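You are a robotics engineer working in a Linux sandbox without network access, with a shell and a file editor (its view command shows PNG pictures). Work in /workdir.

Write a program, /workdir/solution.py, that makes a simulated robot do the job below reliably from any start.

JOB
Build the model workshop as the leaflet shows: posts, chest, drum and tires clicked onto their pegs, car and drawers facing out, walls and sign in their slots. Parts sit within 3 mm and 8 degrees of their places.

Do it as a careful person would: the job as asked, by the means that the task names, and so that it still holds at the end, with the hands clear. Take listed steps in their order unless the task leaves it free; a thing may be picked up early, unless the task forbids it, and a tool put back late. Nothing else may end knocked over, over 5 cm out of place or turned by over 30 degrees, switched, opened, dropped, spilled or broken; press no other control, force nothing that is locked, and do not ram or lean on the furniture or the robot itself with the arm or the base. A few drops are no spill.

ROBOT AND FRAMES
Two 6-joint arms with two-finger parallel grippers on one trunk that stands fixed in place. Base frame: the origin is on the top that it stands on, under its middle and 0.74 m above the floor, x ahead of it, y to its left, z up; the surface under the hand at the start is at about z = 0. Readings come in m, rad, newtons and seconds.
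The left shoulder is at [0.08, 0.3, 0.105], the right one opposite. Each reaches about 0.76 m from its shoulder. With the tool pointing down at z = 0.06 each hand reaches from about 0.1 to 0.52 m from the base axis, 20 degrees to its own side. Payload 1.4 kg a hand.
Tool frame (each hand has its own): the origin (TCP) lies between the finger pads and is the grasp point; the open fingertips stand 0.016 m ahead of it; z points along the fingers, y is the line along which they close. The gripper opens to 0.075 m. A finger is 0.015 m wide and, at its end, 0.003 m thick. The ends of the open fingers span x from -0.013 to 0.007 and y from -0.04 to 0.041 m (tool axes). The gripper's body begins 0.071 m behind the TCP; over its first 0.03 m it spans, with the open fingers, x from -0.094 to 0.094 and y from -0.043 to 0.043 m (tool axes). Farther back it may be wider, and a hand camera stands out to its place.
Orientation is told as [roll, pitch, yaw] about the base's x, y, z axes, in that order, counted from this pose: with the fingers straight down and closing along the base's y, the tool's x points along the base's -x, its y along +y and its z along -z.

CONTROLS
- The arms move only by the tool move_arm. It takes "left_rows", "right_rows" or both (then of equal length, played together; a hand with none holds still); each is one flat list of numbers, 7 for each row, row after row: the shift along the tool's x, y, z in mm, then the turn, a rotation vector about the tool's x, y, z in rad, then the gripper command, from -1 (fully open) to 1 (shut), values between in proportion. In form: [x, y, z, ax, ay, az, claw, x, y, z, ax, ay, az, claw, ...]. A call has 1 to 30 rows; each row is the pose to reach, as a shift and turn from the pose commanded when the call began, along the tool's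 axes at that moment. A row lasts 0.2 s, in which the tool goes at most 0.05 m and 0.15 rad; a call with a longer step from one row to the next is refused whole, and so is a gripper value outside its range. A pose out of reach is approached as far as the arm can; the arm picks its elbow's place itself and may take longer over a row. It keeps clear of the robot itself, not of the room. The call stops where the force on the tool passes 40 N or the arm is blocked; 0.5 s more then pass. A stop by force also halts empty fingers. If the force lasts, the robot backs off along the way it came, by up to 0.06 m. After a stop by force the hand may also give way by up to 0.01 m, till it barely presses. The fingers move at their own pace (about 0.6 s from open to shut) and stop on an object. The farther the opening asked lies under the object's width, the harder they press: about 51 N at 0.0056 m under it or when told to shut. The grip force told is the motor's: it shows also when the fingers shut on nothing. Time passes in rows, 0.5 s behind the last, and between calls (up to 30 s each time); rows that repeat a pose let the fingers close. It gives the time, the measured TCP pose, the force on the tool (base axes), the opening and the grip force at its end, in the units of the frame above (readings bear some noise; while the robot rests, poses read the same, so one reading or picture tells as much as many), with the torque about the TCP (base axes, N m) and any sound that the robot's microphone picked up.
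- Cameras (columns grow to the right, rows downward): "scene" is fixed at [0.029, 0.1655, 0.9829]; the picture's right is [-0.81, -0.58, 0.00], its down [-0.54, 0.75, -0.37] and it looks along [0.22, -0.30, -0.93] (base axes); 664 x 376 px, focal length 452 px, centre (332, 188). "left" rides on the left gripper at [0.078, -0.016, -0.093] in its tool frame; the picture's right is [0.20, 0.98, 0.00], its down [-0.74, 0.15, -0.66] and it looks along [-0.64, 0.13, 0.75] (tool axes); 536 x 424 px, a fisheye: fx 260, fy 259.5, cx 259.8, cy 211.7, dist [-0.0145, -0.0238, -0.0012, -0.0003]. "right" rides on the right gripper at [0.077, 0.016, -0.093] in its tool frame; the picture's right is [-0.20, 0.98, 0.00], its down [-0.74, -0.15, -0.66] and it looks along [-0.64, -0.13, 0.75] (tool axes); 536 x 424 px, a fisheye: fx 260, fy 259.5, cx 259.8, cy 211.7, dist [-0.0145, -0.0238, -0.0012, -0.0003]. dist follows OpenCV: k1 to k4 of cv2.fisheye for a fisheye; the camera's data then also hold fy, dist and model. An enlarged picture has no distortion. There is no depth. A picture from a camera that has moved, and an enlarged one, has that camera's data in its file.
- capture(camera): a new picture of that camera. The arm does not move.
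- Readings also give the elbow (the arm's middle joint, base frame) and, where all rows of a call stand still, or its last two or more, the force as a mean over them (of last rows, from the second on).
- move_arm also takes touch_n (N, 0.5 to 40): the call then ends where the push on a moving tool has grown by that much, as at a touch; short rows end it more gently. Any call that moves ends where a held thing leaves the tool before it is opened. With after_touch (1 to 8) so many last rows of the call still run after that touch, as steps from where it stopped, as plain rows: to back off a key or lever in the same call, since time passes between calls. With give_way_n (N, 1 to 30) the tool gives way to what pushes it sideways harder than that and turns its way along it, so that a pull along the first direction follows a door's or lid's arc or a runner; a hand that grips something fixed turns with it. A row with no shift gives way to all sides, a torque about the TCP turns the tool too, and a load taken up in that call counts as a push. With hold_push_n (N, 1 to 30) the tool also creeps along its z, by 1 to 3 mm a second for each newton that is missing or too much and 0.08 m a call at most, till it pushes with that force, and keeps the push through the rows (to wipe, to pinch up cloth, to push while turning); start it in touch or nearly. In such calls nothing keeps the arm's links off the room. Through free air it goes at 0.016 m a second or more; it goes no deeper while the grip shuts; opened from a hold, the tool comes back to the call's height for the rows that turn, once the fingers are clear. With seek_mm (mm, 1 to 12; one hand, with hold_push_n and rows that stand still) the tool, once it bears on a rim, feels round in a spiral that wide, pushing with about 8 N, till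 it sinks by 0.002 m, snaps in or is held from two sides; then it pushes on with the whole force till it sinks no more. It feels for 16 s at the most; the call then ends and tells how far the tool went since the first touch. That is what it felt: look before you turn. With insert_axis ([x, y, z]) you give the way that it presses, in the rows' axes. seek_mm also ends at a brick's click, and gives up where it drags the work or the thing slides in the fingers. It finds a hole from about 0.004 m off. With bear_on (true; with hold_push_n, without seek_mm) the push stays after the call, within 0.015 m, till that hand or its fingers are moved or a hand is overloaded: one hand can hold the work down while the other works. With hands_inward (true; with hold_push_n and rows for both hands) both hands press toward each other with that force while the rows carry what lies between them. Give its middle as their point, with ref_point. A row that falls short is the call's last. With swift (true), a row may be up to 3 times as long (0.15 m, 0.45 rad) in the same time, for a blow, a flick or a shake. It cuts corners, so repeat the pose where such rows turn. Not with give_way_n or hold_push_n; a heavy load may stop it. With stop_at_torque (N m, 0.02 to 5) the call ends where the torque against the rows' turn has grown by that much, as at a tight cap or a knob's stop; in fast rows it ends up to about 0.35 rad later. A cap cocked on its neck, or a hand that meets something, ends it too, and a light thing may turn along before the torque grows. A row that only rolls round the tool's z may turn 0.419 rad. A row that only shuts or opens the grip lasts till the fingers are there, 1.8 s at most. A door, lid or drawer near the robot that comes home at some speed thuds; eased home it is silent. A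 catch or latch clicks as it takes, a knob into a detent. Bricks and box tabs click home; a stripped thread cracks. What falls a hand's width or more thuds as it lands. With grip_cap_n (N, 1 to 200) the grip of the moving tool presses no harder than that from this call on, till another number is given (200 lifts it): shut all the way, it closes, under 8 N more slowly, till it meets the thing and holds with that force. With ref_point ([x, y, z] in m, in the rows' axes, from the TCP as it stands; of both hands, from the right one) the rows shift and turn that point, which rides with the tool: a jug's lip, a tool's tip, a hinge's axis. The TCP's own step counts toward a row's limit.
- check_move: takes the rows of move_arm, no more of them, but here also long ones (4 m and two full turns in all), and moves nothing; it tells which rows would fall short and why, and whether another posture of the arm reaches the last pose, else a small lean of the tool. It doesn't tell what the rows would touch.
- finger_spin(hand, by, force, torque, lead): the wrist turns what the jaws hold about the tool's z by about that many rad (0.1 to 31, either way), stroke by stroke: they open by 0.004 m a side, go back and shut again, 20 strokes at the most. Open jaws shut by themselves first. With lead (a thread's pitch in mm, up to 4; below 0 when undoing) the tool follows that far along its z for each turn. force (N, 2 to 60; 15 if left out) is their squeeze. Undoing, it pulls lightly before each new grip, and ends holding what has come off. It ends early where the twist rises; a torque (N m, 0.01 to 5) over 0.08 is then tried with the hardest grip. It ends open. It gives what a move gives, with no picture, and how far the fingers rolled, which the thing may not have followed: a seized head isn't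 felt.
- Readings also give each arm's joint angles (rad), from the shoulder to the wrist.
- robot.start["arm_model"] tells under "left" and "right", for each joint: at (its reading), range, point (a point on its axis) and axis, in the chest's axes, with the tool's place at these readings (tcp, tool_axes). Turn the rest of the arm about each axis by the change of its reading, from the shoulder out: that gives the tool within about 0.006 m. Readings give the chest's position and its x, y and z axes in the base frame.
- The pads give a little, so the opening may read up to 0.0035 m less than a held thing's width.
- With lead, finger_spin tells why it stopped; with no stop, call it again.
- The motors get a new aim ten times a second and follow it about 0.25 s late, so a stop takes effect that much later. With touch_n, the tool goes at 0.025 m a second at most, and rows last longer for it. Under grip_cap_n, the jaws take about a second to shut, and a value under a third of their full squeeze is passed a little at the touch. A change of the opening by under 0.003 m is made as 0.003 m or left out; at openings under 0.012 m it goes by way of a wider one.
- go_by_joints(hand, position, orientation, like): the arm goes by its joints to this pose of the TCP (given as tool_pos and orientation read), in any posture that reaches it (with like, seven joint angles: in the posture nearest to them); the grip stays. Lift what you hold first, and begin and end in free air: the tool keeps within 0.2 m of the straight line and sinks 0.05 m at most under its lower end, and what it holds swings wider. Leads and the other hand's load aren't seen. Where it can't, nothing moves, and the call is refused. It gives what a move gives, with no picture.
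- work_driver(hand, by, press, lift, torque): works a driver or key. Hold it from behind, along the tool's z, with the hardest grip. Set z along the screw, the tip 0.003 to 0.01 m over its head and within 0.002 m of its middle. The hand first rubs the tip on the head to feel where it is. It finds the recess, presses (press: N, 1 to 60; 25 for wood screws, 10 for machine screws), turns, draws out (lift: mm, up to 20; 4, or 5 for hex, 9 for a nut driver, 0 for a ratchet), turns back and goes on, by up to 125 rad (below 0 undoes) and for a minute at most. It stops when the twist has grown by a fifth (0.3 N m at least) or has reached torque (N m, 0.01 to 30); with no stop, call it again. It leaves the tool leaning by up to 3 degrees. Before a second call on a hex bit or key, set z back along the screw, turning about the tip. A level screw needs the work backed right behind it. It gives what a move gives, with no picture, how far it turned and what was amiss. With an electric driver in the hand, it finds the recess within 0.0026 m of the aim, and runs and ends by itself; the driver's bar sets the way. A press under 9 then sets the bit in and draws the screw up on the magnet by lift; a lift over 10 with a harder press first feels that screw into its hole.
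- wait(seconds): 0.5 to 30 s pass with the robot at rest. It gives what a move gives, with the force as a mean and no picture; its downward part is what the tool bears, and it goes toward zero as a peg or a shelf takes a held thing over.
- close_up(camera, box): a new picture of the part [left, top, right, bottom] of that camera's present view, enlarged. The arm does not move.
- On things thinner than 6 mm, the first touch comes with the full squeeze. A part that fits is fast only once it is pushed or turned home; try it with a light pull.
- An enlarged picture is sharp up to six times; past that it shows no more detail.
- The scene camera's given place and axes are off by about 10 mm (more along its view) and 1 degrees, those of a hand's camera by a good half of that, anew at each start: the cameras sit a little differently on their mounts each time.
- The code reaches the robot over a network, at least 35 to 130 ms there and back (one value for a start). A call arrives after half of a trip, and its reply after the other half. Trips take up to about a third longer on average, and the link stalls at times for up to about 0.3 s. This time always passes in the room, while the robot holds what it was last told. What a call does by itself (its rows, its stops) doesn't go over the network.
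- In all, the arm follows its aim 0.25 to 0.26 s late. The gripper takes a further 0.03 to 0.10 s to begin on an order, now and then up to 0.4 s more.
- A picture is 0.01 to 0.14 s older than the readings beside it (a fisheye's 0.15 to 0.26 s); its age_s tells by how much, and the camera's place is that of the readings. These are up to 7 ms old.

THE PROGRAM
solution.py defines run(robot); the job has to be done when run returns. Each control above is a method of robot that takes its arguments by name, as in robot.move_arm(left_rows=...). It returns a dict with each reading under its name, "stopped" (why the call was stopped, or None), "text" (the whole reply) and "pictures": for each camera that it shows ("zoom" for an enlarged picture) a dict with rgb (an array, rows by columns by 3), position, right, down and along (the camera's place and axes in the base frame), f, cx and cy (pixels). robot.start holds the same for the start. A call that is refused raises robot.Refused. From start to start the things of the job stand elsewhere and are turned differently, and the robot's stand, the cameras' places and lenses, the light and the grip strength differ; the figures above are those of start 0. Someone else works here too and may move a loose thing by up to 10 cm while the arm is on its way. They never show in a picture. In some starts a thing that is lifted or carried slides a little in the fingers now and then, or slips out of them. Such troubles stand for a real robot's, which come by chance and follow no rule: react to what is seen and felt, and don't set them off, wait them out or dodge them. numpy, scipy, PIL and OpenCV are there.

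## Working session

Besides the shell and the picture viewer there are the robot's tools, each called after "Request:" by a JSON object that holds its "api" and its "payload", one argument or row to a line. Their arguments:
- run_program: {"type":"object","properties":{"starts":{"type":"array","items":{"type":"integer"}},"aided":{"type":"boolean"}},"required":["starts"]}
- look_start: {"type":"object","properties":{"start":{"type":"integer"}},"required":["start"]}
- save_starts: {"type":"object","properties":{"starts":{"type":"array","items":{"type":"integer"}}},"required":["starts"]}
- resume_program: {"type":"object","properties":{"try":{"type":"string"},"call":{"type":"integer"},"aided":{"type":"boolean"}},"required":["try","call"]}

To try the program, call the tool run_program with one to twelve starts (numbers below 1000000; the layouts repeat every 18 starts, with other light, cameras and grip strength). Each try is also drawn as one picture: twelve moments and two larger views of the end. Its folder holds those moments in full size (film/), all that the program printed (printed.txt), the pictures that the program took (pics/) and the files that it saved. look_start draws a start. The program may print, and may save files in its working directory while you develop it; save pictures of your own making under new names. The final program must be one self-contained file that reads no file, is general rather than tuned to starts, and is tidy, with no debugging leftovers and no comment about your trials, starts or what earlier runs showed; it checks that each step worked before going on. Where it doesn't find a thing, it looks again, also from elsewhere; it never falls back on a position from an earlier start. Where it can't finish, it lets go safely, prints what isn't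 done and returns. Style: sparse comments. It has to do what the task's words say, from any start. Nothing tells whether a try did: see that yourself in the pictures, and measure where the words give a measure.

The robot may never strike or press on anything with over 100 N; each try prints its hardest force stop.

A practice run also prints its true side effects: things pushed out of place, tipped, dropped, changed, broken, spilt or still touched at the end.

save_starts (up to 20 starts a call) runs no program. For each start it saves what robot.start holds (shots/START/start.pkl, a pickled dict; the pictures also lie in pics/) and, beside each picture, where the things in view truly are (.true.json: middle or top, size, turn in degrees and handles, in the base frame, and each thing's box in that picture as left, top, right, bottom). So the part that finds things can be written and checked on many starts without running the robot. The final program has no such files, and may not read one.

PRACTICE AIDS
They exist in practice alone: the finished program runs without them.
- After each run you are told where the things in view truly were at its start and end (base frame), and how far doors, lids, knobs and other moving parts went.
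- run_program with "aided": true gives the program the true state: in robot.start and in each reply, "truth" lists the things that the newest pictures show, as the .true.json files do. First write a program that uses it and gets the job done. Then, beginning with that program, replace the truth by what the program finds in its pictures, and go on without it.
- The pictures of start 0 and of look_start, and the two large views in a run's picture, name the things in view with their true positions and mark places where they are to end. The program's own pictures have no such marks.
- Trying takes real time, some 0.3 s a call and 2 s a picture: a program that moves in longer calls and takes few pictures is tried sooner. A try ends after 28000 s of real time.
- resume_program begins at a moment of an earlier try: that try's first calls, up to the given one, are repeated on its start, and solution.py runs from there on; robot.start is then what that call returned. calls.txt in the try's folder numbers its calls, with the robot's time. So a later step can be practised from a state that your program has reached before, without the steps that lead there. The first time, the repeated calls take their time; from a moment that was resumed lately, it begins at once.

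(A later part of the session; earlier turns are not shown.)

View /workdir/v/sc0.png

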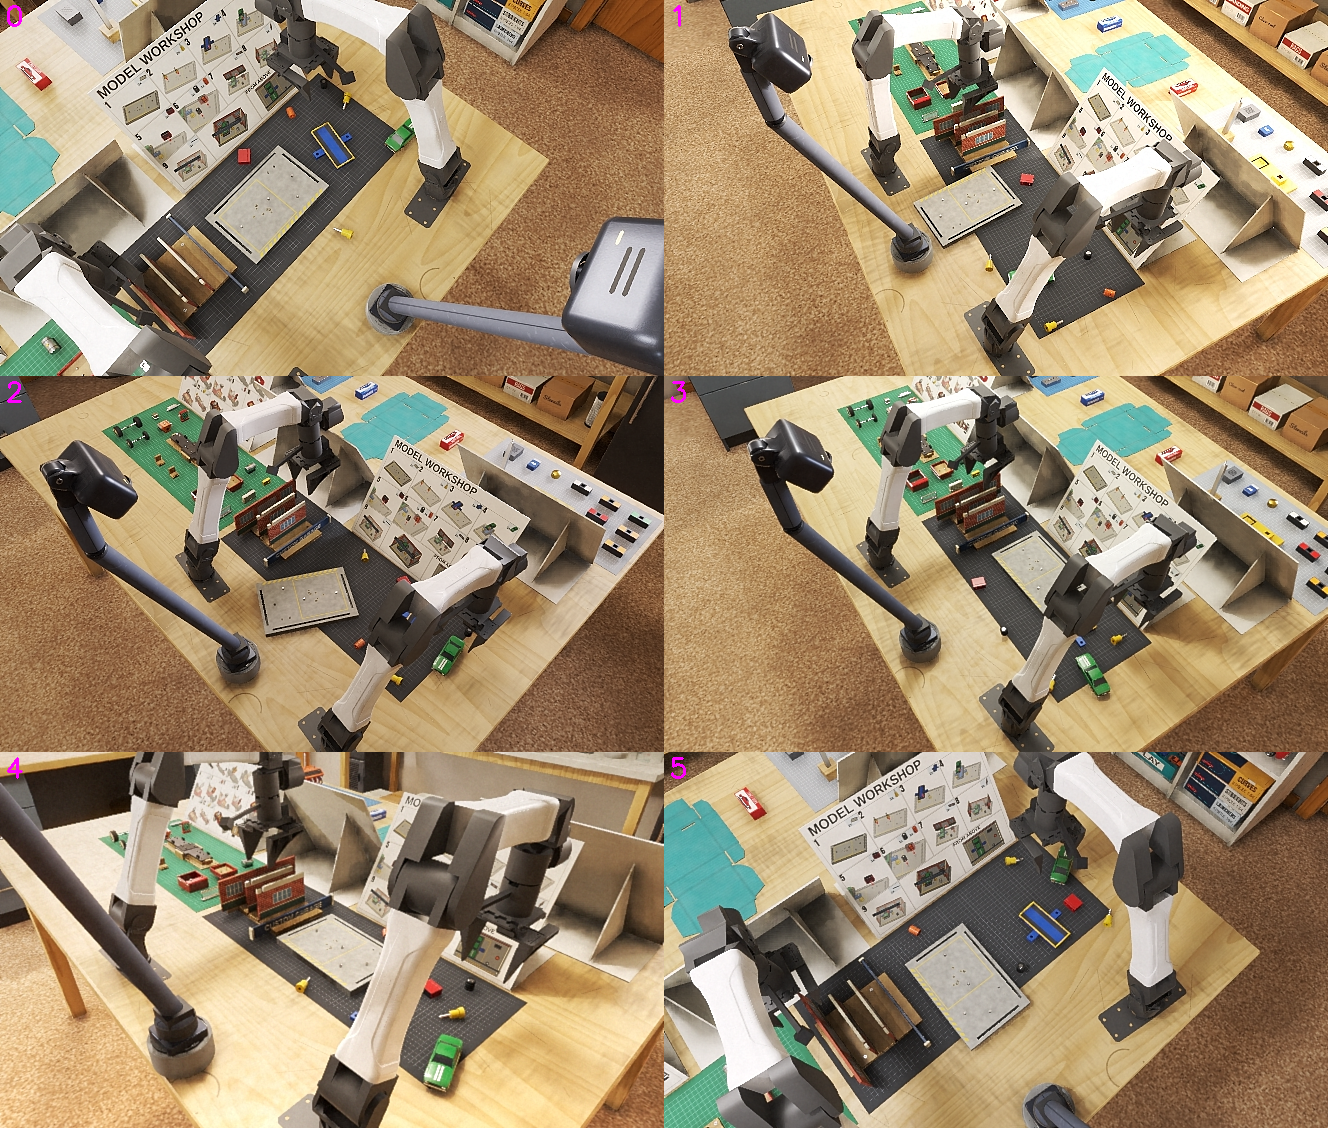

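View /workdir/v/sc1.png

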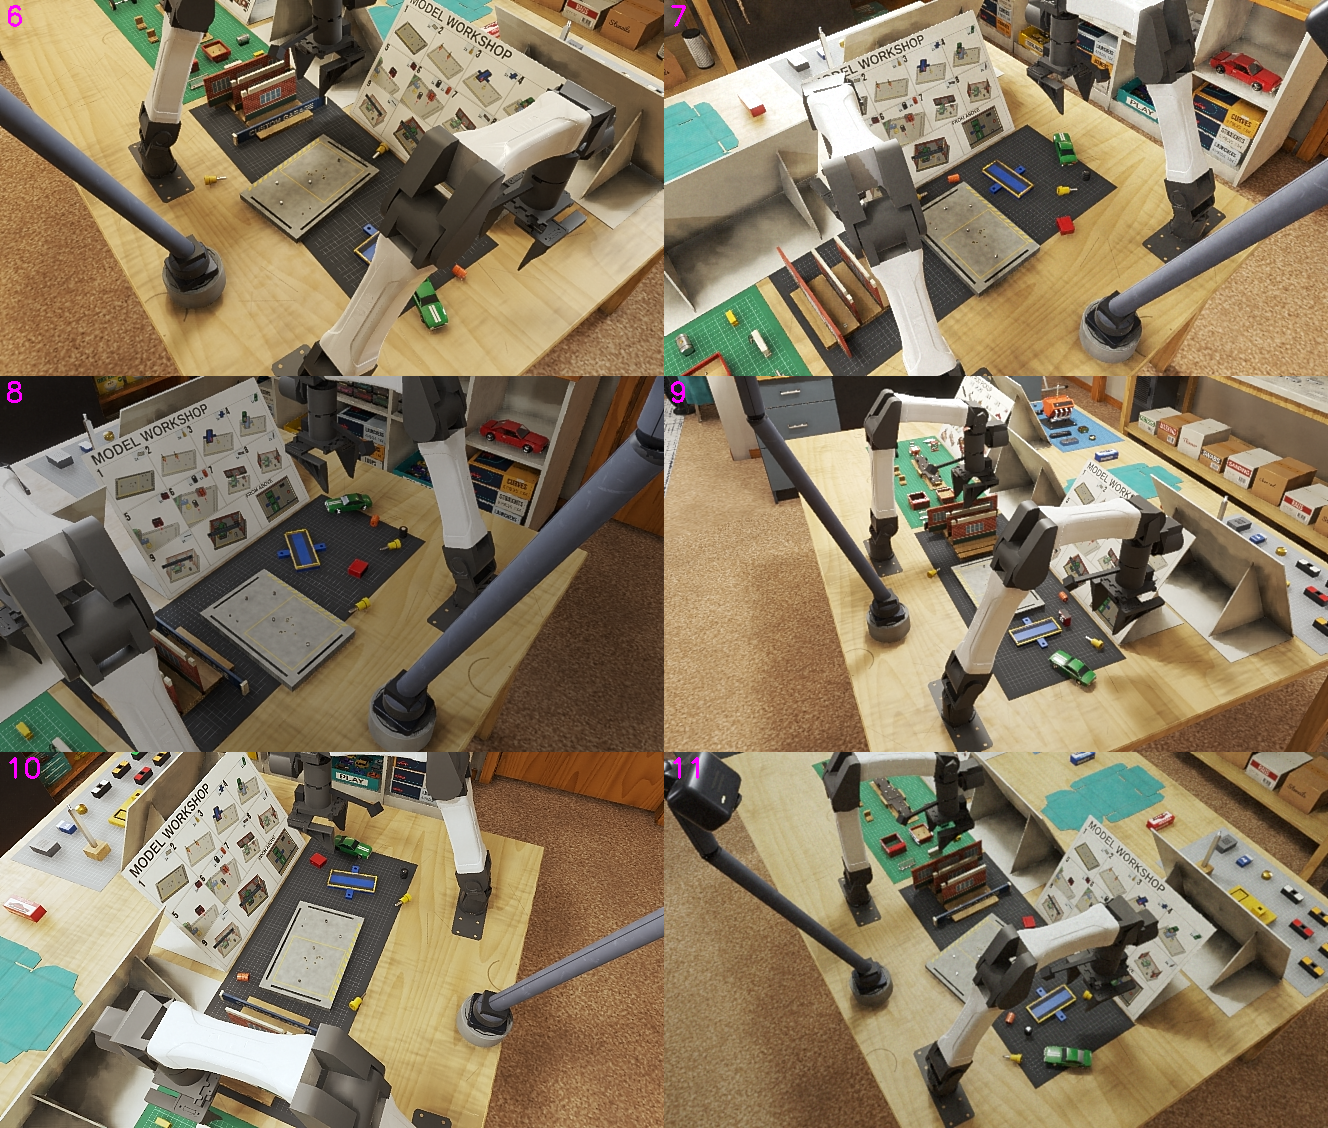

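View /workdir/v/sc2.png

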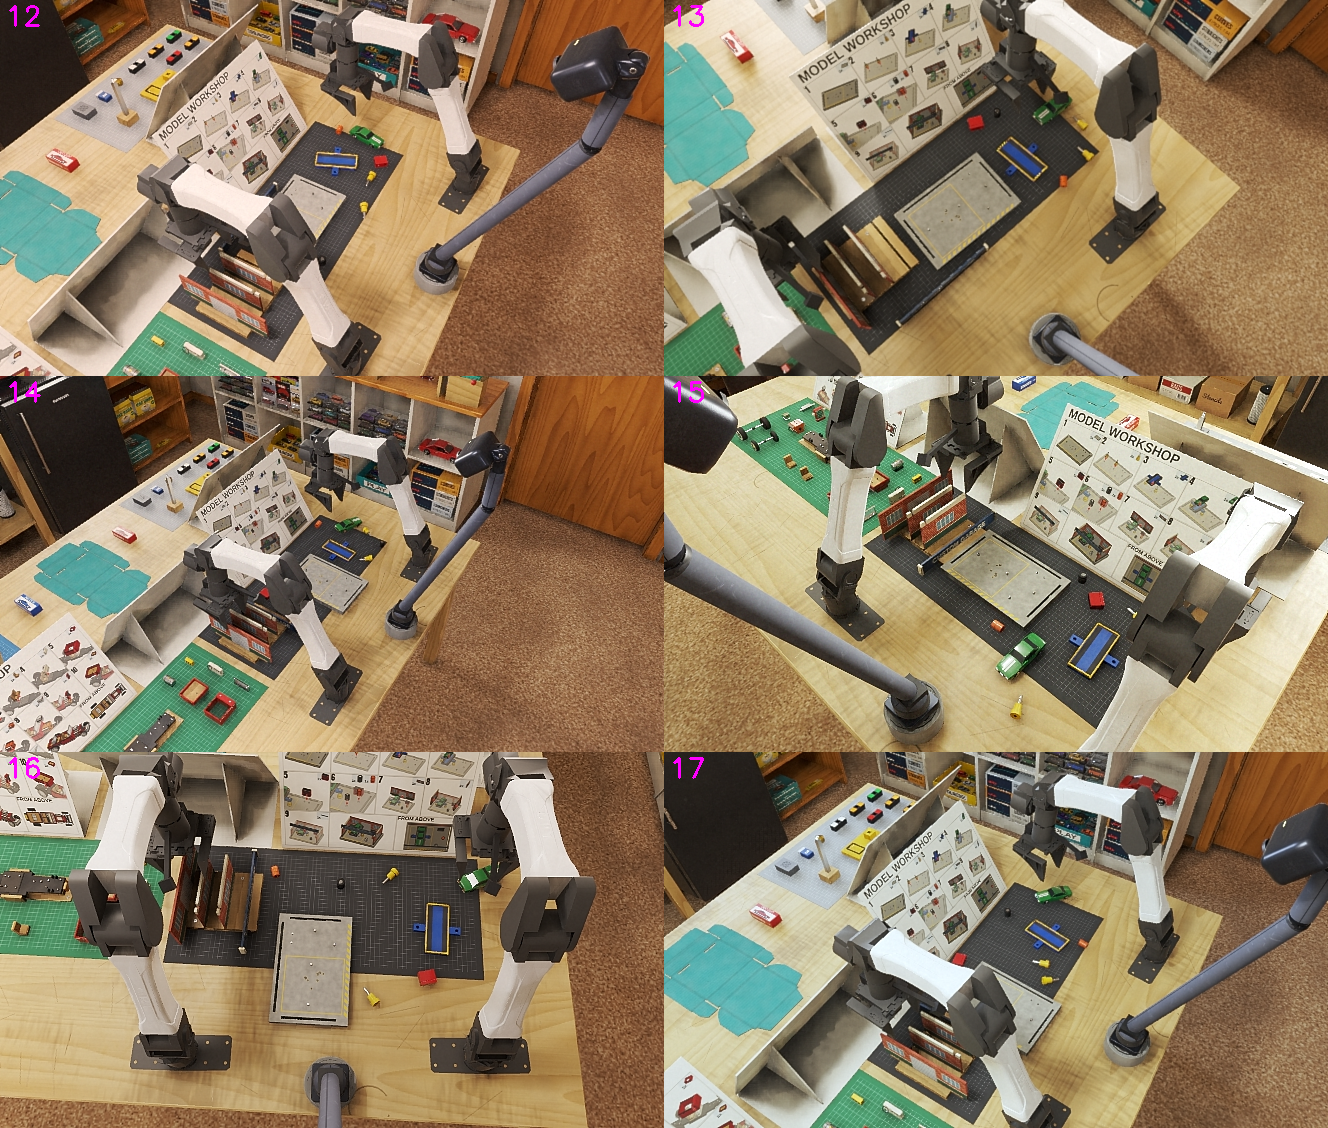

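```bash
cd /workdir; cat > solution.py <<'E'
import numpy as np, cv2, pickle
def sv(n,p):
    cv2.imwrite(n+'.png',p['rgb'][:,:,::-1])
    print(n,{k:(v if k!='rgb' else v.shape) for k,v in p.items()})
def run(robot):
    print(robot.start.get('truth'))
    print(dir(robot))
    boxes=[[90,0,200,110],[170,0,280,110],[120,80,230,190],[200,40,310,150],[200,140,335,270],[300,110,370,180],[120,200,260,340]]
    for i,b in enumerate(boxes):
        r=robot.close_up(camera='scene',box=b)
        print(r.keys())
        sv(f'z{i}',r['pictures']['zoom'])
    r=robot.close_up(camera='right',box=[130,60,230,160])
    sv('zr',r['pictures']['zoom'])
    print(r['text'])
    r=robot.move_arm(right_rows=[0,0,-10,0,0,0,-1])
    print(r['text']); print(r.keys(), r['pictures'].keys())
    print(r.get('truth'))
E
```

```text
(no output)
```

Request:
{"api": "run_program", "payload": {
  "starts": [0],
  "aided": true
}}

```text
start 0: the program ran to its end; ended at 2 s after 9 calls; force stops 0; side effects: none; picture: runs/003_start0/film.png
truly, at the start (base frame, m): workshop floor slab middle [0.355, -0.037, 0.013], turned -95.0 degrees; long brick wall middle [0.4, 0.268, 0.051], turned -6.0 degrees; notched brick wall middle [0.396, 0.223, 0.051], turned -6.0 degrees; notched brick wall middle [0.391, 0.178, 0.051], turned -6.0 degrees; workshop sign middle [0.387, 0.133, 0.021], turned -6.0 degrees; lift deck middle [0.322, -0.242, 0.009], turned -111.0 degrees; show coupe middle [0.199, -0.368, 0.015], turned -98.0 degrees; lift post middle [0.178, -0.081, 0.007], turned 13.0 degrees; lift post middle [0.368, -0.361, 0.009], turned 112.0 degrees; tool chest middle [0.474, -0.095, 0.01], turned 129.0 degrees; oil drum middle [0.46, -0.255, 0.01], turned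 149.0 degrees; tire stack middle [0.443, -0.371, 0.013], turned 31.0 degrees; dashboard middle [0.421, 0.374, 0.017], turned -96.0 degrees; windshield middle [0.326, 0.378, 0.015], turned -96.0 degrees; push bar middle [0.507, 0.38, 0.01], turned -96.0 degrees; pickup bed middle [0.429, 0.458, 0.014], turned -96.0 degrees
truly, at the end (base frame, m): workshop floor slab middle [0.355, -0.037, 0.013], turned -95.0 degrees; long brick wall middle [0.4, 0.268, 0.051], turned -6.0 degrees; notched brick wall middle [0.396, 0.223, 0.051], turned -6.0 degrees; notched brick wall middle [0.391, 0.178, 0.051], turned -6.0 degrees; workshop sign middle [0.387, 0.133, 0.021], turned -6.0 degrees; lift deck middle [0.322, -0.242, 0.009], turned -111.0 degrees; show coupe middle [0.199, -0.368, 0.015], turned -98.0 degrees; lift post middle [0.178, -0.081, 0.007], turned 13.0 degrees; lift post middle [0.368, -0.361, 0.009], turned 112.0 degrees; tool chest middle [0.474, -0.095, 0.01], turned 129.0 degrees; oil drum middle [0.46, -0.255, 0.01], turned 149.0 degrees; tire stack middle [0.443, -0.371, 0.013], turned 31.0 degrees; dashboard middle [0.421, 0.374, 0.017], turned -96.0 degrees; windshield middle [0.326, 0.378, 0.015], turned -96.0 degrees; push bar middle [0.507, 0.38, 0.01], turned -96.0 degrees; pickup bed middle [0.429, 0.458, 0.014], turned -96.0 degrees
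 'right_width', 'right_gripper_force', 'right_joint angles', 'right_elbow', "right joints allow a turn about the tool's z of", 'chest position', 'chest axes', 'truth', 'pictures']) dict_keys([])
[{'name': 'workshop floor slab', 'centre': [0.355, -0.037, 0.013], 'size': [0.24, 0.16, 0.023], 'yaw': -95.0, 'tilt': 0, 'foot_top_z': [0.002, 0.025]}, {'name': 'long brick wall', 'centre': [0.4, 0.268, 0.051], 'size': [0.225, 0.005, 0.09], 'yaw': -6.0, 'tilt': 0, 'foot_top_z': [0.007, 0.096]}, {'name': 'notched brick wall', 'centre': [0.396, 0.223, 0.051], 'size': [0.136, 0.005, 0.09], 'yaw': -6.0, 'tilt': 0, 'foot_top_z': [0.007, 0.096]}, {'name': 'notched brick wall', 'centre': [0.391, 0.178, 0.051], 'size': [0.136, 0.005, 0.09], 'yaw': -6.0, 'tilt': 0, 'foot_top_z': [0.007, 0.096]}, {'name': 'workshop sign', 'centre': [0.387, 0.133, 0.021], 'size': [0.244, 0.012, 0.028], 'yaw': -6.0, 'tilt': 0, 'foot_top_z': [0.007, 0.035]}, {'name': 'lift deck', 'centre': [0.322, -0.242, 0.009], 'size': [0.102, 0.116, 0.015], 'yaw': -111.0, 'tilt': 0, 'foot_top_z': [0.002, 0.017]}, {'name': 'show coupe', 'centre': [0.199, -0.368, 0.015], 'size': [0.105, 0.04, 0.029], 'yaw': -98.0, 'tilt': 1, 'foot_top_z': [0.0, 0.031]}, {'name': 'lift post', 'centre': [0.178, -0.081, 0.007], 'size': [0.018, 0.018, 0.044], 'yaw': 13.0, 'tilt': 98, 'foot_top_z': [-0.005, 0.019]}, {'name': 'lift post', 'centre': [0.368, -0.361, 0.009], 'size': [0.018, 0.018, 0.044], 'yaw': 112.0, 'tilt': 98, 'foot_top_z': [-0.003, 0.021]}, {'name': 'tool chest', 'centre': [0.474, -0.095, 0.01], 'size': [0.034, 0.016, 0.028], 'yaw': 129.0, 'tilt': 90, 'foot_top_z': [0.002, 0.018]}, {'name': 'oil drum', 'centre': [0.46, -0.255, 0.01], 'size': [0.016, 0.016, 0.023], 'yaw': 149.0, 'tilt': 90, 'foot_top_z': [0.002, 0.018]}, {'name':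 'tire stack', 'centre': [0.443, -0.371, 0.013], 'size': [0.019, 0.019, 0.022], 'yaw': 31.0, 'tilt': 0, 'foot_top_z': [0.002, 0.024]}, {'name': 'dashboard', 'centre': [0.421, 0.374, 0.017], 'size': [0.02, 0.046, 0.031], 'yaw': -96.0, 'tilt': 0, 'foot_top_z': [0.002, 0.033]}, {'name': 'windshield', 'centre': [0.326, 0.378, 0.015], 'size': [0.01, 0.052, 0.027], 'yaw': -96.0, 'tilt': 0, 'foot_top_z': [0.002, 0.029]}, {'name': 'push bar', 'centre': [0.507, 0.38, 0.01], 'size': [0.01, 0.026, 0.016], 'yaw': -96.0, 'tilt': 0, 'foot_top_z': [0.002, 0.018]}, {'name': 'pickup bed', 'centre': [0.429, 0.458, 0.014], 'size': [0.062, 0.054, 0.025], 'yaw': -96.0, 'tilt': 0, 'foot_top_z': [0.002, 0.027]}]
```

```bash
cd /workdir; ls -R runs/003_start0; cut -c1-600 runs/003_start0/printed.txt | tail -60; cat runs/003_start0/calls.txt | cut -c1-300
```

```text
runs/003_start0:
calls.txt
film
film.png
pics
printed.txt
solution.py
z0.png
z1.png
z2.png
z3.png
z4.png
z5.png
z6.png
zr.png

runs/003_start0/film:
00_0s.png
01_0s.png
02_0s.png
03_0s.png
04_0s.png
05_0s.png
06_2s.png
07_2s.png
08_2s.png
09_2s.png
10_2s.png
11_2s.png

runs/003_start0/pics:
000_left.json
000_left.png
000_right.json
000_right.png
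000_scene.json
000_scene.png
001_zoom.json
001_zoom.png
002_zoom.json
002_zoom.png
003_zoom.json
003_zoom.png
004_zoom.json
004_zoom.png
005_zoom.json
005_zoom.png
006_zoom.json
006_zoom.png
007_zoom.json
007_zoom.png
008_zoom.json
008_zoom.png
[{'name': 'workshop floor slab', 'centre': [0.355, -0.037, 0.013], 'size': [0.24, 0.16, 0.023], 'yaw': -95.0, 'tilt': 0, 'foot_top_z': [0.002, 0.025]}, {'name': 'long brick wall', 'centre': [0.4, 0.268, 0.051], 'size': [0.225, 0.005, 0.09], 'yaw': -6.0, 'tilt': 0, 'foot_top_z': [0.007, 0.096]}, {'name': 'notched brick wall', 'centre': [0.396, 0.223, 0.051], 'size': [0.136, 0.005, 0.09], 'yaw': -6.0, 'tilt': 0, 'foot_top_z': [0.007, 0.096]}, {'name': 'notched brick wall', 'centre': [0.391, 0.178, 0.051], 'size': [0.136, 0.005, 0.09], 'yaw': -6.0, 'tilt': 0, 'foot_top_z': [0.007, 0.096]}, {'name
['Refused', '__class__', '__copy__', '__deepcopy__', '__delattr__', '__dict__', '__dir__', '__doc__', '__eq__', '__firstlineno__', '__format__', '__ge__', '__getattr__', '__getattribute__', '__getstate__', '__gt__', '__hash__', '__init__', '__init_subclass__', '__le__', '__lt__', '__module__', '__ne__', '__new__', '__reduce__', '__reduce_ex__', '__repr__', '__setattr__', '__sizeof__', '__static_attributes__', '__str__', '__subclasshook__', '__weakref__', '_answer', '_n', 'start']
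dict_keys(['stopped', 'text', '3.42 times; it has an f, cx and cy of its own', 'truth', 'pictures'])
z0 {'position': array([0.029 , 0.1655, 0.9829]), 'right': array([-0.8125, -0.583 ,  0.    ]), 'down': array([-0.5416,  0.7548, -0.3701]), 'along': array([ 0.2158, -0.3007, -0.929 ]), 'f': 1544.6, 'cx': 971.2, 'cy': 642.6, 'age_s': 0.017, 'rgb': (376, 664, 3)}
dict_keys(['stopped', 'text', '3.42 times; it has an f, cx and cy of its own', 'truth', 'pictures'])
z1 {'position': array([0.029 , 0.1655, 0.9829]), 'right': array([-0.8125, -0.583 ,  0.    ]), 'down': array([-0.5416,  0.7548, -0.3701]), 'along': array([ 0.2158, -0.3007, -0.929 ]), 'f': 1544.6, 'cx': 697.7, 'cy': 642.6, 'age_s': 0.034, 'rgb': (376, 664, 3)}
dict_keys(['stopped', 'text', '3.42 times; it has an f, cx and cy of its own', 'truth', 'pictures'])
z2 {'position': array([0.029 , 0.1655, 0.9829]), 'right': array([-0.8125, -0.583 ,  0.    ]), 'down': array([-0.5416,  0.7548, -0.3701]), 'along': array([ 0.2158, -0.3007, -0.929 ]), 'f': 1544.6, 'cx': 868.7, 'cy': 369.2, 'age_s': 0.018, 'rgb': (376, 664, 3)}
dict_keys(['stopped', 'text', '3.42 times; it has an f, cx and cy of its own', 'truth', 'pictures'])
z3 {'position': array([0.029 , 0.1655, 0.9829]), 'right': array([-0.8125, -0.583 ,  0.    ]), 'down': array([-0.5416,  0.7548, -0.3701]), 'along': array([ 0.2158, -0.3007, -0.929 ]), 'f': 1544.6, 'cx': 595.2, 'cy': 505.9, 'age_s': 0.035, 'rgb': (376, 664, 3)}
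dict_keys(['stopped', 'text', '2.89 times; it has an f, cx and cy of its own', 'truth', 'pictures'])
z4 {'position': array([0.029 , 0.1655, 0.9829]), 'right': array([-0.8125, -0.583 ,  0.    ]), 'down': array([-0.5416,  0.7548, -0.3701]), 'along': array([ 0.2158, -0.3007, -0.929 ]), 'f': 1307.0, 'cx': 518.6, 'cy': 138.8, 'age_s': 0.042, 'rgb': (376, 664, 3)}
dict_keys(['stopped', 'text', '5.37 times; it has an f, cx and cy of its own', 'truth', 'pictures'])
z5 {'position': array([0.029 , 0.1655, 0.9829]), 'right': array([-0.8125, -0.583 ,  0.    ]), 'down': array([-0.5416,  0.7548, -0.3701]), 'along': array([ 0.2158, -0.3007, -0.929 ]), 'f': 2427.2, 'cx': 315.9, 'cy': 419.0, 'age_s': 0.039, 'rgb': (376, 664, 3)}
dict_keys(['stopped', 'text', '2.69 times; it has an f, cx and cy of its own', 'truth', 'pictures'])
z6 {'position': array([0.029 , 0.1655, 0.9829]), 'right': array([-0.8125, -0.583 ,  0.    ]), 'down': array([-0.5416,  0.7548, -0.3701]), 'along': array([ 0.2158, -0.3007, -0.929 ]), 'f': 1213.6, 'cx': 713.4, 'cy': -32.2, 'age_s': 0.043, 'rgb': (376, 664, 3)}
zr {'position': array([ 0.3209, -0.2814,  0.2247]), 'right': array([0.2059, 0.9786, 0.0048]), 'down': array([ 0.735 , -0.1579,  0.6593]), 'along': array([ 0.646 , -0.1323, -0.7518]), 'f': 967.5, 'cx': 637.1, 'cy': 732.1, 'age_s': 0.191, 'rgb': (536, 536, 3)}
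3.72 times; it has an f, cx and cy of its own
clock: 2.0
left_tool_pos: [0.3986, 0.297, 0.1276]
left_orientation: [-0.005, -0.004, 0.003]
left_contact_force: [0.0, 0.3, 1.3]
left_torque: [0.04, 0.01, 0.02]
left_width: 0.075
left_gripper_force: 0.1
left_joint angles: [0.005, 0.431, 0.0, 1.288, 1.419, 1.566, 0.009]
left_elbow: [0.1899, 0.2989, 0.3449]
right_tool_pos: [0.399, -0.2976, 0.1405]
right_orientation: [0.005, -0.009, -0.005]
right_contact_force: [-4.4, 0.0, -2.7]
right_torque: [-0.02, -0.04, -0.03]
right_width: 0.075
right_gripper_force: 0.0
right_joint angles: [0.003, 0.435, 0.0, 1.229, 1.468, 1.566, 0.009]
right_elbow: [0.1911, -0.3, 0.344]
right joints allow a turn about the tool's z of: [2.094, -2.094]
chest position: [0.0001, 0.0, 0.105]
chest axes: [[1.0, 0.0, 0.0], [0.0, 1.0, 0.0], [0.0, 0.0, 1.0]]
dict_keys(['stopped', 'text', 'clock', 'left_tool_pos', 'left_orientation', 'left_contact_force', 'left_torque', 'left_width', 'left_gripper_force', 'left_joint angles', 'left_elbow', 'right_tool_pos', 'right_orientation', 'right_contact_force', 'right_torque', 'right_width', 'right_gripper_force', 'right_joint angles', 'right_elbow', "right joints allow a turn about the tool's z of", 'chest position', 'chest axes', 'truth', 'pictures']) dict_keys([])
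[{'name': 'workshop floor slab', 'centre': [0.355, -0.037, 0.013], 'size': [0.24, 0.16, 0.023], 'yaw': -95.0, 'tilt': 0, 'foot_top_z': [0.002, 0.025]}, {'name': 'long brick wall', 'centre': [0.4, 0.268, 0.051], 'size': [0.225, 0.005, 0.09], 'yaw': -6.0, 'tilt': 0, 'foot_top_z': [0.007, 0.096]}, {'name': 'notched brick wall', 'centre': [0.396, 0.223, 0.051], 'size': [0.136, 0.005, 0.09], 'yaw': -6.0, 'tilt': 0, 'foot_top_z': [0.007, 0.096]}, {'name': 'notched brick wall', 'centre': [0.391, 0.178, 0.051], 'size': [0.136, 0.005, 0.09], 'yaw': -6.0, 'tilt': 0, 'foot_top_z': [0.007, 0.096]}, {'name
1 0.1 s close_up
2 0.3 s close_up
3 0.4 s close_up
4 0.6 s close_up
5 0.7 s close_up
6 0.8 s close_up
7 1.0 s close_up
8 1.1 s close_up
9 2.0 s move_arm
```

View /workdir/runs/003_start0/film.png

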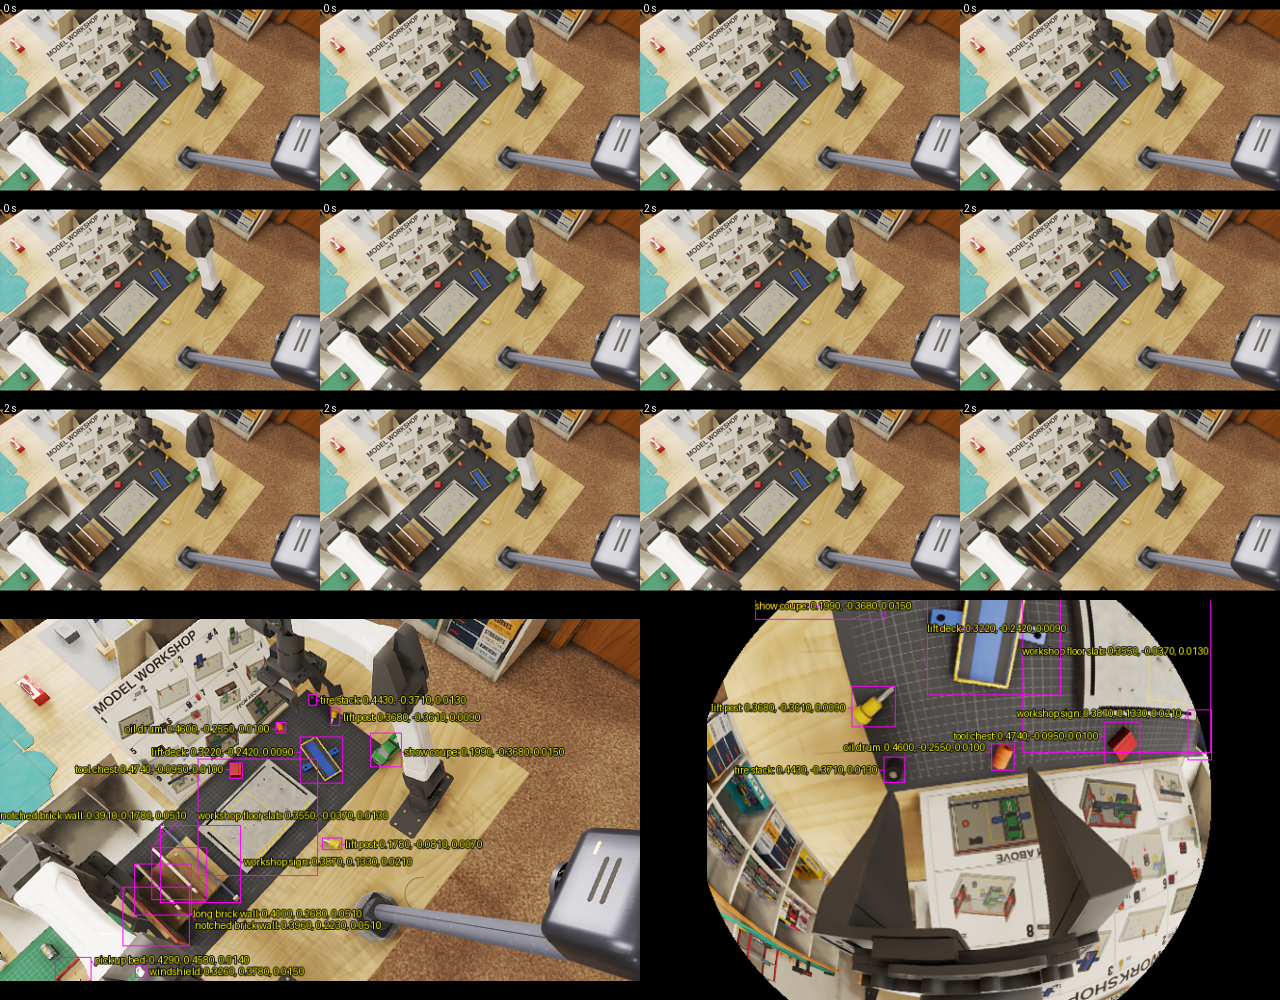

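```bash
cd /workdir; cat > mont.py <<'E'
import sys, cv2, numpy as np
def mont(files, cols, out, scale=1.0, label=True):
    ims=[]
    for f in files:
        im=cv2.imread(f) if isinstance(f,str) else f
        if scale!=1: im=cv2.resize(im,None,fx=scale,fy=scale,interpolation=cv2.INTER_AREA if scale<1 else cv2.INTER_CUBIC)
        if label and isinstance(f,str): cv2.putText(im,f.split('/')[-1][:-4],(3,14),0,0.5,(255,0,255),1)
        ims.append(im)
    h=max(i.shape[0] for i in ims); w=max(i.shape[1] for i in ims)
    rows=(len(ims)+cols-1)//cols
    M=np.zeros((rows*h,cols*w,3),np.uint8)
    for k,i in enumerate(ims):
        M[k//cols*h:k//cols*h+i.shape[0],k%cols*w:k%cols*w+i.shape[1]]=i
    cv2.imwrite(out,M)
if __name__=='__main__':
    mont(sys.argv[4:],int(sys.argv[2]),sys.argv[1],float(sys.argv[3]))
E
python3 mont.py v/a.png 2 1 runs/003_start0/z[0-6].png runs/003_start0/zr.png
```

```text
(no output)
```

View /workdir/v/a.png

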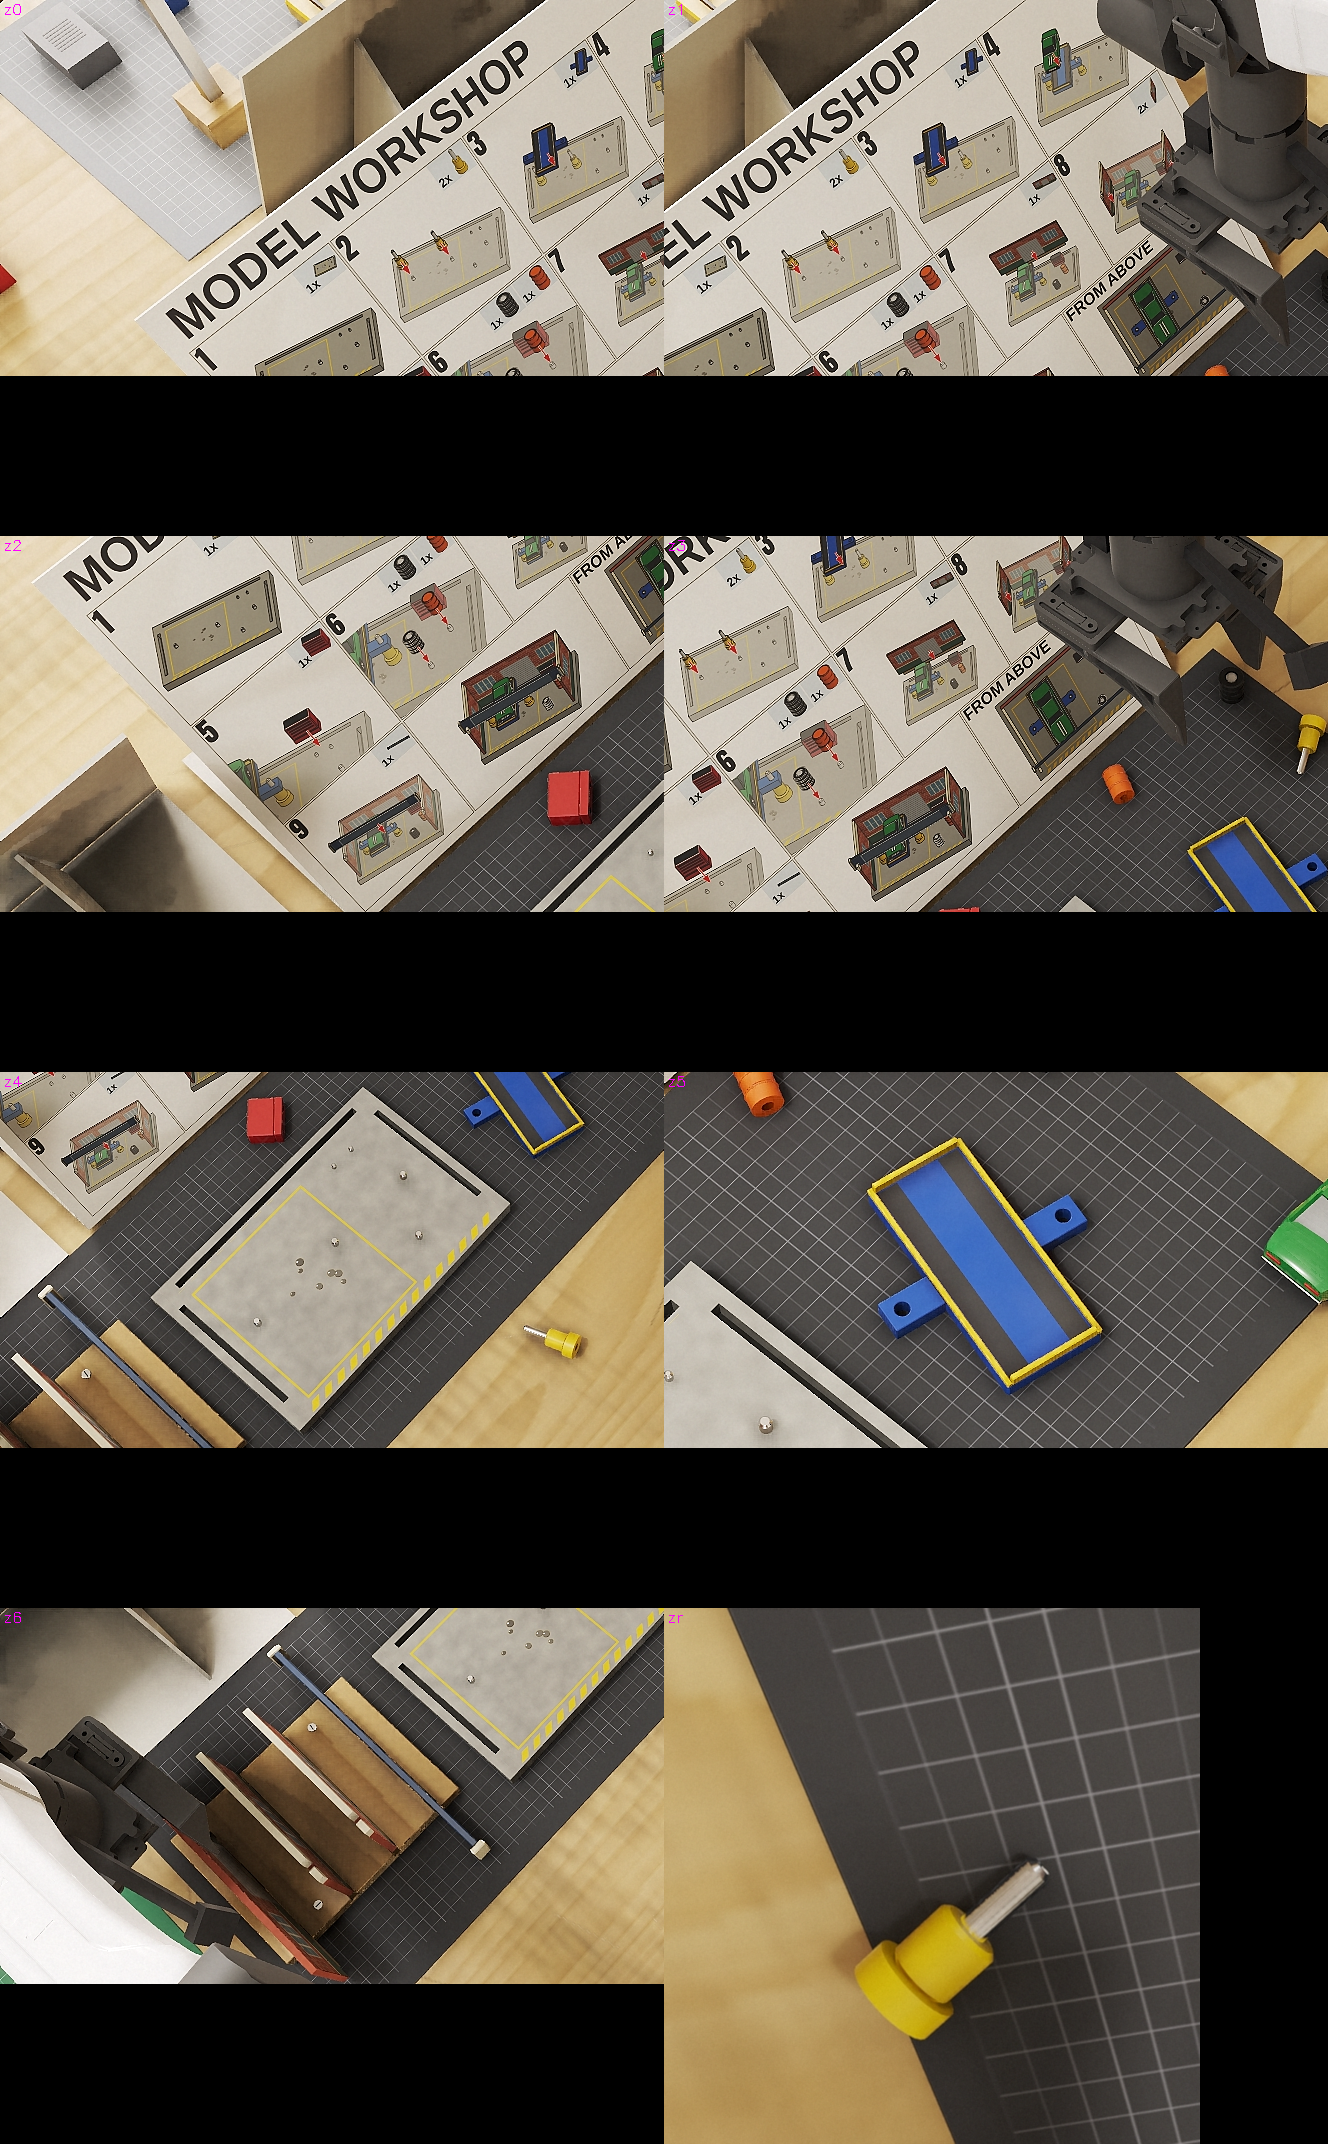

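```bash
cd /workdir; mkdir -p exp; cat > exp/base.py <<'E'
import numpy as np, cv2, pickle, time
from scipy.spatial.transform import Rotation as Rot
np.set_printoptions(precision=4,suppress=True,linewidth=160)
R0=np.diag([-1.,1,-1])
def rpy(r,p,y): return Rot.from_euler('xyz',[r,p,y]).as_matrix()@R0
def T(R,p):
    M=np.eye(4);M[:3,:3]=R;M[:3,3]=p;return M
class Rig:
    def __init__(s,robot):
        s.r=robot;s.last=robot.start;s.log=[];s.n=0
        s.cmd={h:s.meas(h) for h in('left','right')}
        s.claw={'left':-1,'right':-1}
    def meas(s,h): return T(rpy(*s.last[h+'_orientation']),s.last[h+'_tool_pos'])
    def call(s,**k):
        r=s.r.move_arm(**k);s.last=r
        if r['stopped']: print('STOP',r['stopped'])
        return r
    def go(s,h,M,claw=None,step=0.03,astep=0.12,hold=1,**k):
        if claw is not None: s.claw[h]=claw
        while True:
            D=np.linalg.inv(s.cmd[h])@M
            rv=Rot.from_matrix(D[:3,:3]).as_rotvec();t=D[:3,3]
            n=max(1,int(np.ceil(max(np.linalg.norm(t)/step,np.linalg.norm(rv)/astep))))
            m=min(n,30-hold)
            rows=[]
            for i in list(range(1,m+1))+[m]*hold: rows+=[*map(float,t*1000*i/n),*map(float,rv*i/n),s.claw[h]]
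            r=s.call(**{h+'_rows':rows},**k)
            s.cmd[h]=s.cmd[h]@T(Rot.from_rotvec(rv*m/n).as_matrix(),t*m/n)
            if m==n or r['stopped']: return r
    def err(s,h,M):
        m=s.meas(h);return np.r_[(m[:3,3]-M[:3,3])*1000,np.degrees(Rot.from_matrix(m[:3,:3]@M[:3,:3].T).as_rotvec())]
    def keep(s,name,p,r):
        p=dict(p);p['name']=name
        p['state']={k:v for k,v in s.last.items() if k not in('pictures','text','truth','arm_model','scene','left','right')}
        p['truth']=r.get('truth')
        cv2.imwrite(name+'.png',p.pop('rgb')[:,:,::-1]);s.log.append(p)
        pickle.dump(s.log,open('log.pkl','wb'))
        return p
    def shot(s,cam,name):
        r=s.r.capture(camera=cam);return s.keep(name,r['pictures'][cam],r)
    def zoom(s,cam,box,name):
        r=s.r.close_up(camera=cam,box=[int(round(b)) for b in box]);return s.keep(name,r['pictures']['zoom'],r)
    def zoom_at(s,cam,ref,P,half,name):
        u=proj(ref,np.array([P]))[0]
        H,W=(376,664) if cam=='scene' else (424,536)
        u=np.clip(u,[half,half],[W-half,H-half])
        return s.zoom(cam,[u[0]-half,u[1]-half,u[0]+half,u[1]+half],name)
def proj(c,P):
    d=(np.asarray(P)-c['position'])@np.array([c['right'],c['down'],c['along']]).T
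    if c.get('model')=='fisheye':
        r=np.hypot(d[:,0],d[:,1]);th=np.arctan2(r,d[:,2]);k=c['dist']
        td=th*(1+k[0]*th**2+k[1]*th**4+k[2]*th**6+k[3]*th**8)
        return np.c_[c['f']*td*d[:,0]/r+c['cx'],c['fy']*td*d[:,1]/r+c['cy']]
    return np.c_[c['f']*d[:,0]/d[:,2]+c['cx'],c['f']*d[:,1]/d[:,2]+c['cy']]
E
cat > exp/e1.py <<'E'
def run(robot):
    g=Rig(robot);t0=time.time()
    def go(h,p,o,**k):
        M=T(rpy(*o),p);r=g.go(h,M,**k);print(h,p,o,'err',g.err(h,M),np.array(r[h+'_joint angles']),r[h+'_contact_force'],r['clock'],round(time.time()-t0,1))
    go('right',[0.36,-0.3,0.25],[0,0,0])
    go('right',[0.42,-0.13,0.17],[0,-0.3,0])
    c=g.shot('right','l0')
    k=0
    for y in (20,130):
        for x in (70,200,330):
            g.zoom('right',[x,y,x+140,y+140],f'l0_{k}');k+=1
    go('right',[0.40,-0.13,0.30],[0,-0.7,0])
    c=g.shot('right','l1')
    k=0
    for y in (20,130):
        for x in (70,200,330):
            g.zoom('right',[x,y,x+140,y+140],f'l1_{k}');k+=1
    go('right',[0.35,-0.08,0.22],[0,0,0])
    go('left',[0.35,0.25,0.30],[0,0,0])
    go('left',[0.35,0.15,0.27],[0,-0.7,-1.57])
    c=g.shot('left','g0')
    g.zoom_at('left',c,[0.35,-0.08,0.29],110,'g0z')
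    for i,yw in enumerate((0.8,1.57)):
        go('right',[0.35,-0.08,0.22],[0,0,yw])
        g.zoom_at('left',c,[0.35,-0.08,0.29],110,f'g{i+1}z')
    print(time.time()-t0)
E
cat exp/base.py exp/e1.py > solution.py
```

```text
(no output)
```

Request:
{"api": "run_program", "payload": {
  "starts": [0]
}}

```text
start 0: the program ran to its end; ended at 19 s after 26 calls; force stops 0; side effects: none; picture: runs/004_start0/film.png
truly, at the start (base frame, m): workshop floor slab middle [0.355, -0.037, 0.013], turned -95.0 degrees; long brick wall middle [0.4, 0.268, 0.051], turned -6.0 degrees; notched brick wall middle [0.396, 0.223, 0.051], turned -6.0 degrees; notched brick wall middle [0.391, 0.178, 0.051], turned -6.0 degrees; workshop sign middle [0.387, 0.133, 0.021], turned -6.0 degrees; lift deck middle [0.322, -0.242, 0.009], turned -111.0 degrees; show coupe middle [0.199, -0.368, 0.015], turned -98.0 degrees; lift post middle [0.178, -0.081, 0.007], turned 13.0 degrees; lift post middle [0.368, -0.361, 0.009], turned 112.0 degrees; tool chest middle [0.474, -0.095, 0.01], turned 129.0 degrees; oil drum middle [0.46, -0.255, 0.01], turned 149.0 degrees; tire stack middle [0.443, -0.371, 0.013], turned 31.0 degrees; dashboard middle [0.421, 0.374, 0.017], turned -96.0 degrees; windshield middle [0.326, 0.378, 0.015], turned -96.0 degrees; push bar middle [0.507, 0.38, 0.01], turned -96.0 degrees; pickup bed middle [0.429, 0.458, 0.014], turned -96.0 degrees
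truly, at the end (base frame, m): workshop floor slab middle [0.355, -0.037, 0.013], turned -95.0 degrees; long brick wall middle [0.4, 0.268, 0.051], turned -6.0 degrees; notched brick wall middle [0.396, 0.223, 0.051], turned -6.0 degrees; notched brick wall middle [0.391, 0.178, 0.051], turned -6.0 degrees; workshop sign middle [0.387, 0.133, 0.021], turned -6.0 degrees; lift deck middle [0.322, -0.242, 0.009], turned -111.0 degrees; show coupe middle [0.199, -0.368, 0.015], turned -98.0 degrees; lift post middle [0.178, -0.081, 0.007], turned 13.0 degrees; lift post middle [0.368, -0.361, 0.009], turned 112.0 degrees; tool chest middle [0.474, -0.095, 0.01], turned 129.0 degrees; oil drum middle [0.46, -0.255, 0.01], turned 149.0 degrees; tire stack middle [0.443, -0.371, 0.013], turned 31.0 degrees; model workshop leaflet middle [0.603, -0.157, 0.133], turned -96.0 degrees; push bar middle [0.507, 0.38, 0.01], turned -96.0 degrees; flat box leaflet middle [0.644, 0.286, 0.133], turned 84.0 degrees; pickup bed middle [0.429, 0.458, 0.014], turned -96.0 degrees
right [0.36, -0.3, 0.25] [0, 0, 0] err [ 28.5      1.9    -90.5      0.2853  -0.3448  -0.4002] [0.002 0.407 0.    1.194 1.536 1.566 0.009] [-0.8, 0.2, -2.1] 1.0 0.7
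right [0.42, -0.13, 0.17] [0, -0.3, 0] err [ 28.       0.6    -87.2      0.4919  -0.4013   0.0968] [0.419 0.483 0.    1.379 0.993 1.688 0.401] [-1.9, -0.4, 0.8] 3.2 2.0
right [0.4, -0.13, 0.3] [0, -0.7, 0] err [ 26.7      0.9    -91.4      0.1315  -0.0003  -0.1757] [0.527 0.113 0.    1.471 0.927 1.901 0.422] [0.2, 0.6, -2.0] 6.1 8.0
right [0.35, -0.08, 0.22] [0, 0, 0] err [ 28.8     -0.5    -89.       0.0563  -0.9741  -0.1141] [0.548 0.62  0.    0.983 1.524 1.58  0.548] [-4.4, -2.3, -2.2] 9.2 14.1
left [0.35, 0.25, 0.3] [0, 0, 0] err [  39.8      39.3    -142.6      -0.4011   -0.1146   -0.0004] [0.026 0.414 0.    1.192 1.532 1.566 0.026] [-2.3, 0.6, -1.9] 10.3 14.8
left [0.35, 0.15, 0.27] [0, -0.7, -1.57] err [  40.5      38.7    -139.4       0.1128   -0.8336    0.3567] [ 0.115  0.185  0.     1.644  1.194  0.88  -1.41 ] [0.5, 0.2, 1.1] 14.1 17.2
right [0.35, -0.08, 0.22] [0, 0, 0.8] err [ 28.1      0.2    -90.9      0.4559  -1.0083  -0.5193] [ 0.625  0.648  0.     0.946  1.529  1.574 -0.164] [-2.6, -2.2, -1.1] 16.6 20.4
right [0.35, -0.08, 0.22] [0, 0, 1.57] err [ 29.6      1.1    -89.2      0.1686  -0.5167  -0.631 ] [ 0.693  0.583  0.     1.045  1.504  1.574 -0.866] [3.1, 1.6, 1.2] 19.0 22.5
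23.35467267036438
```

```bash
cd /workdir; d=$(ls -d runs/* | tail -1); cat $d/printed.txt; python3 mont.py v/a.png 3 0.9 $d/l0.png $d/l1.png $d/g0.png $d/g?z.png
```

```text
right [0.36, -0.3, 0.25] [0, 0, 0] err [ 28.5      1.9    -90.5      0.2853  -0.3448  -0.4002] [0.002 0.407 0.    1.194 1.536 1.566 0.009] [-0.8, 0.2, -2.1] 1.0 0.7
right [0.42, -0.13, 0.17] [0, -0.3, 0] err [ 28.       0.6    -87.2      0.4919  -0.4013   0.0968] [0.419 0.483 0.    1.379 0.993 1.688 0.401] [-1.9, -0.4, 0.8] 3.2 2.0
right [0.4, -0.13, 0.3] [0, -0.7, 0] err [ 26.7      0.9    -91.4      0.1315  -0.0003  -0.1757] [0.527 0.113 0.    1.471 0.927 1.901 0.422] [0.2, 0.6, -2.0] 6.1 8.0
right [0.35, -0.08, 0.22] [0, 0, 0] err [ 28.8     -0.5    -89.       0.0563  -0.9741  -0.1141] [0.548 0.62  0.    0.983 1.524 1.58  0.548] [-4.4, -2.3, -2.2] 9.2 14.1
left [0.35, 0.25, 0.3] [0, 0, 0] err [  39.8      39.3    -142.6      -0.4011   -0.1146   -0.0004] [0.026 0.414 0.    1.192 1.532 1.566 0.026] [-2.3, 0.6, -1.9] 10.3 14.8
left [0.35, 0.15, 0.27] [0, -0.7, -1.57] err [  40.5      38.7    -139.4       0.1128   -0.8336    0.3567] [ 0.115  0.185  0.     1.644  1.194  0.88  -1.41 ] [0.5, 0.2, 1.1] 14.1 17.2
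right [0.35, -0.08, 0.22] [0, 0, 0.8] err [ 28.1      0.2    -90.9      0.4559  -1.0083  -0.5193] [ 0.625  0.648  0.     0.946  1.529  1.574 -0.164] [-2.6, -2.2, -1.1] 16.6 20.4
right [0.35, -0.08, 0.22] [0, 0, 1.57] err [ 29.6      1.1    -89.2      0.1686  -0.5167  -0.631 ] [ 0.693  0.583  0.     1.045  1.504  1.574 -0.866] [3.1, 1.6, 1.2] 19.0 22.5
23.35467267036438
```

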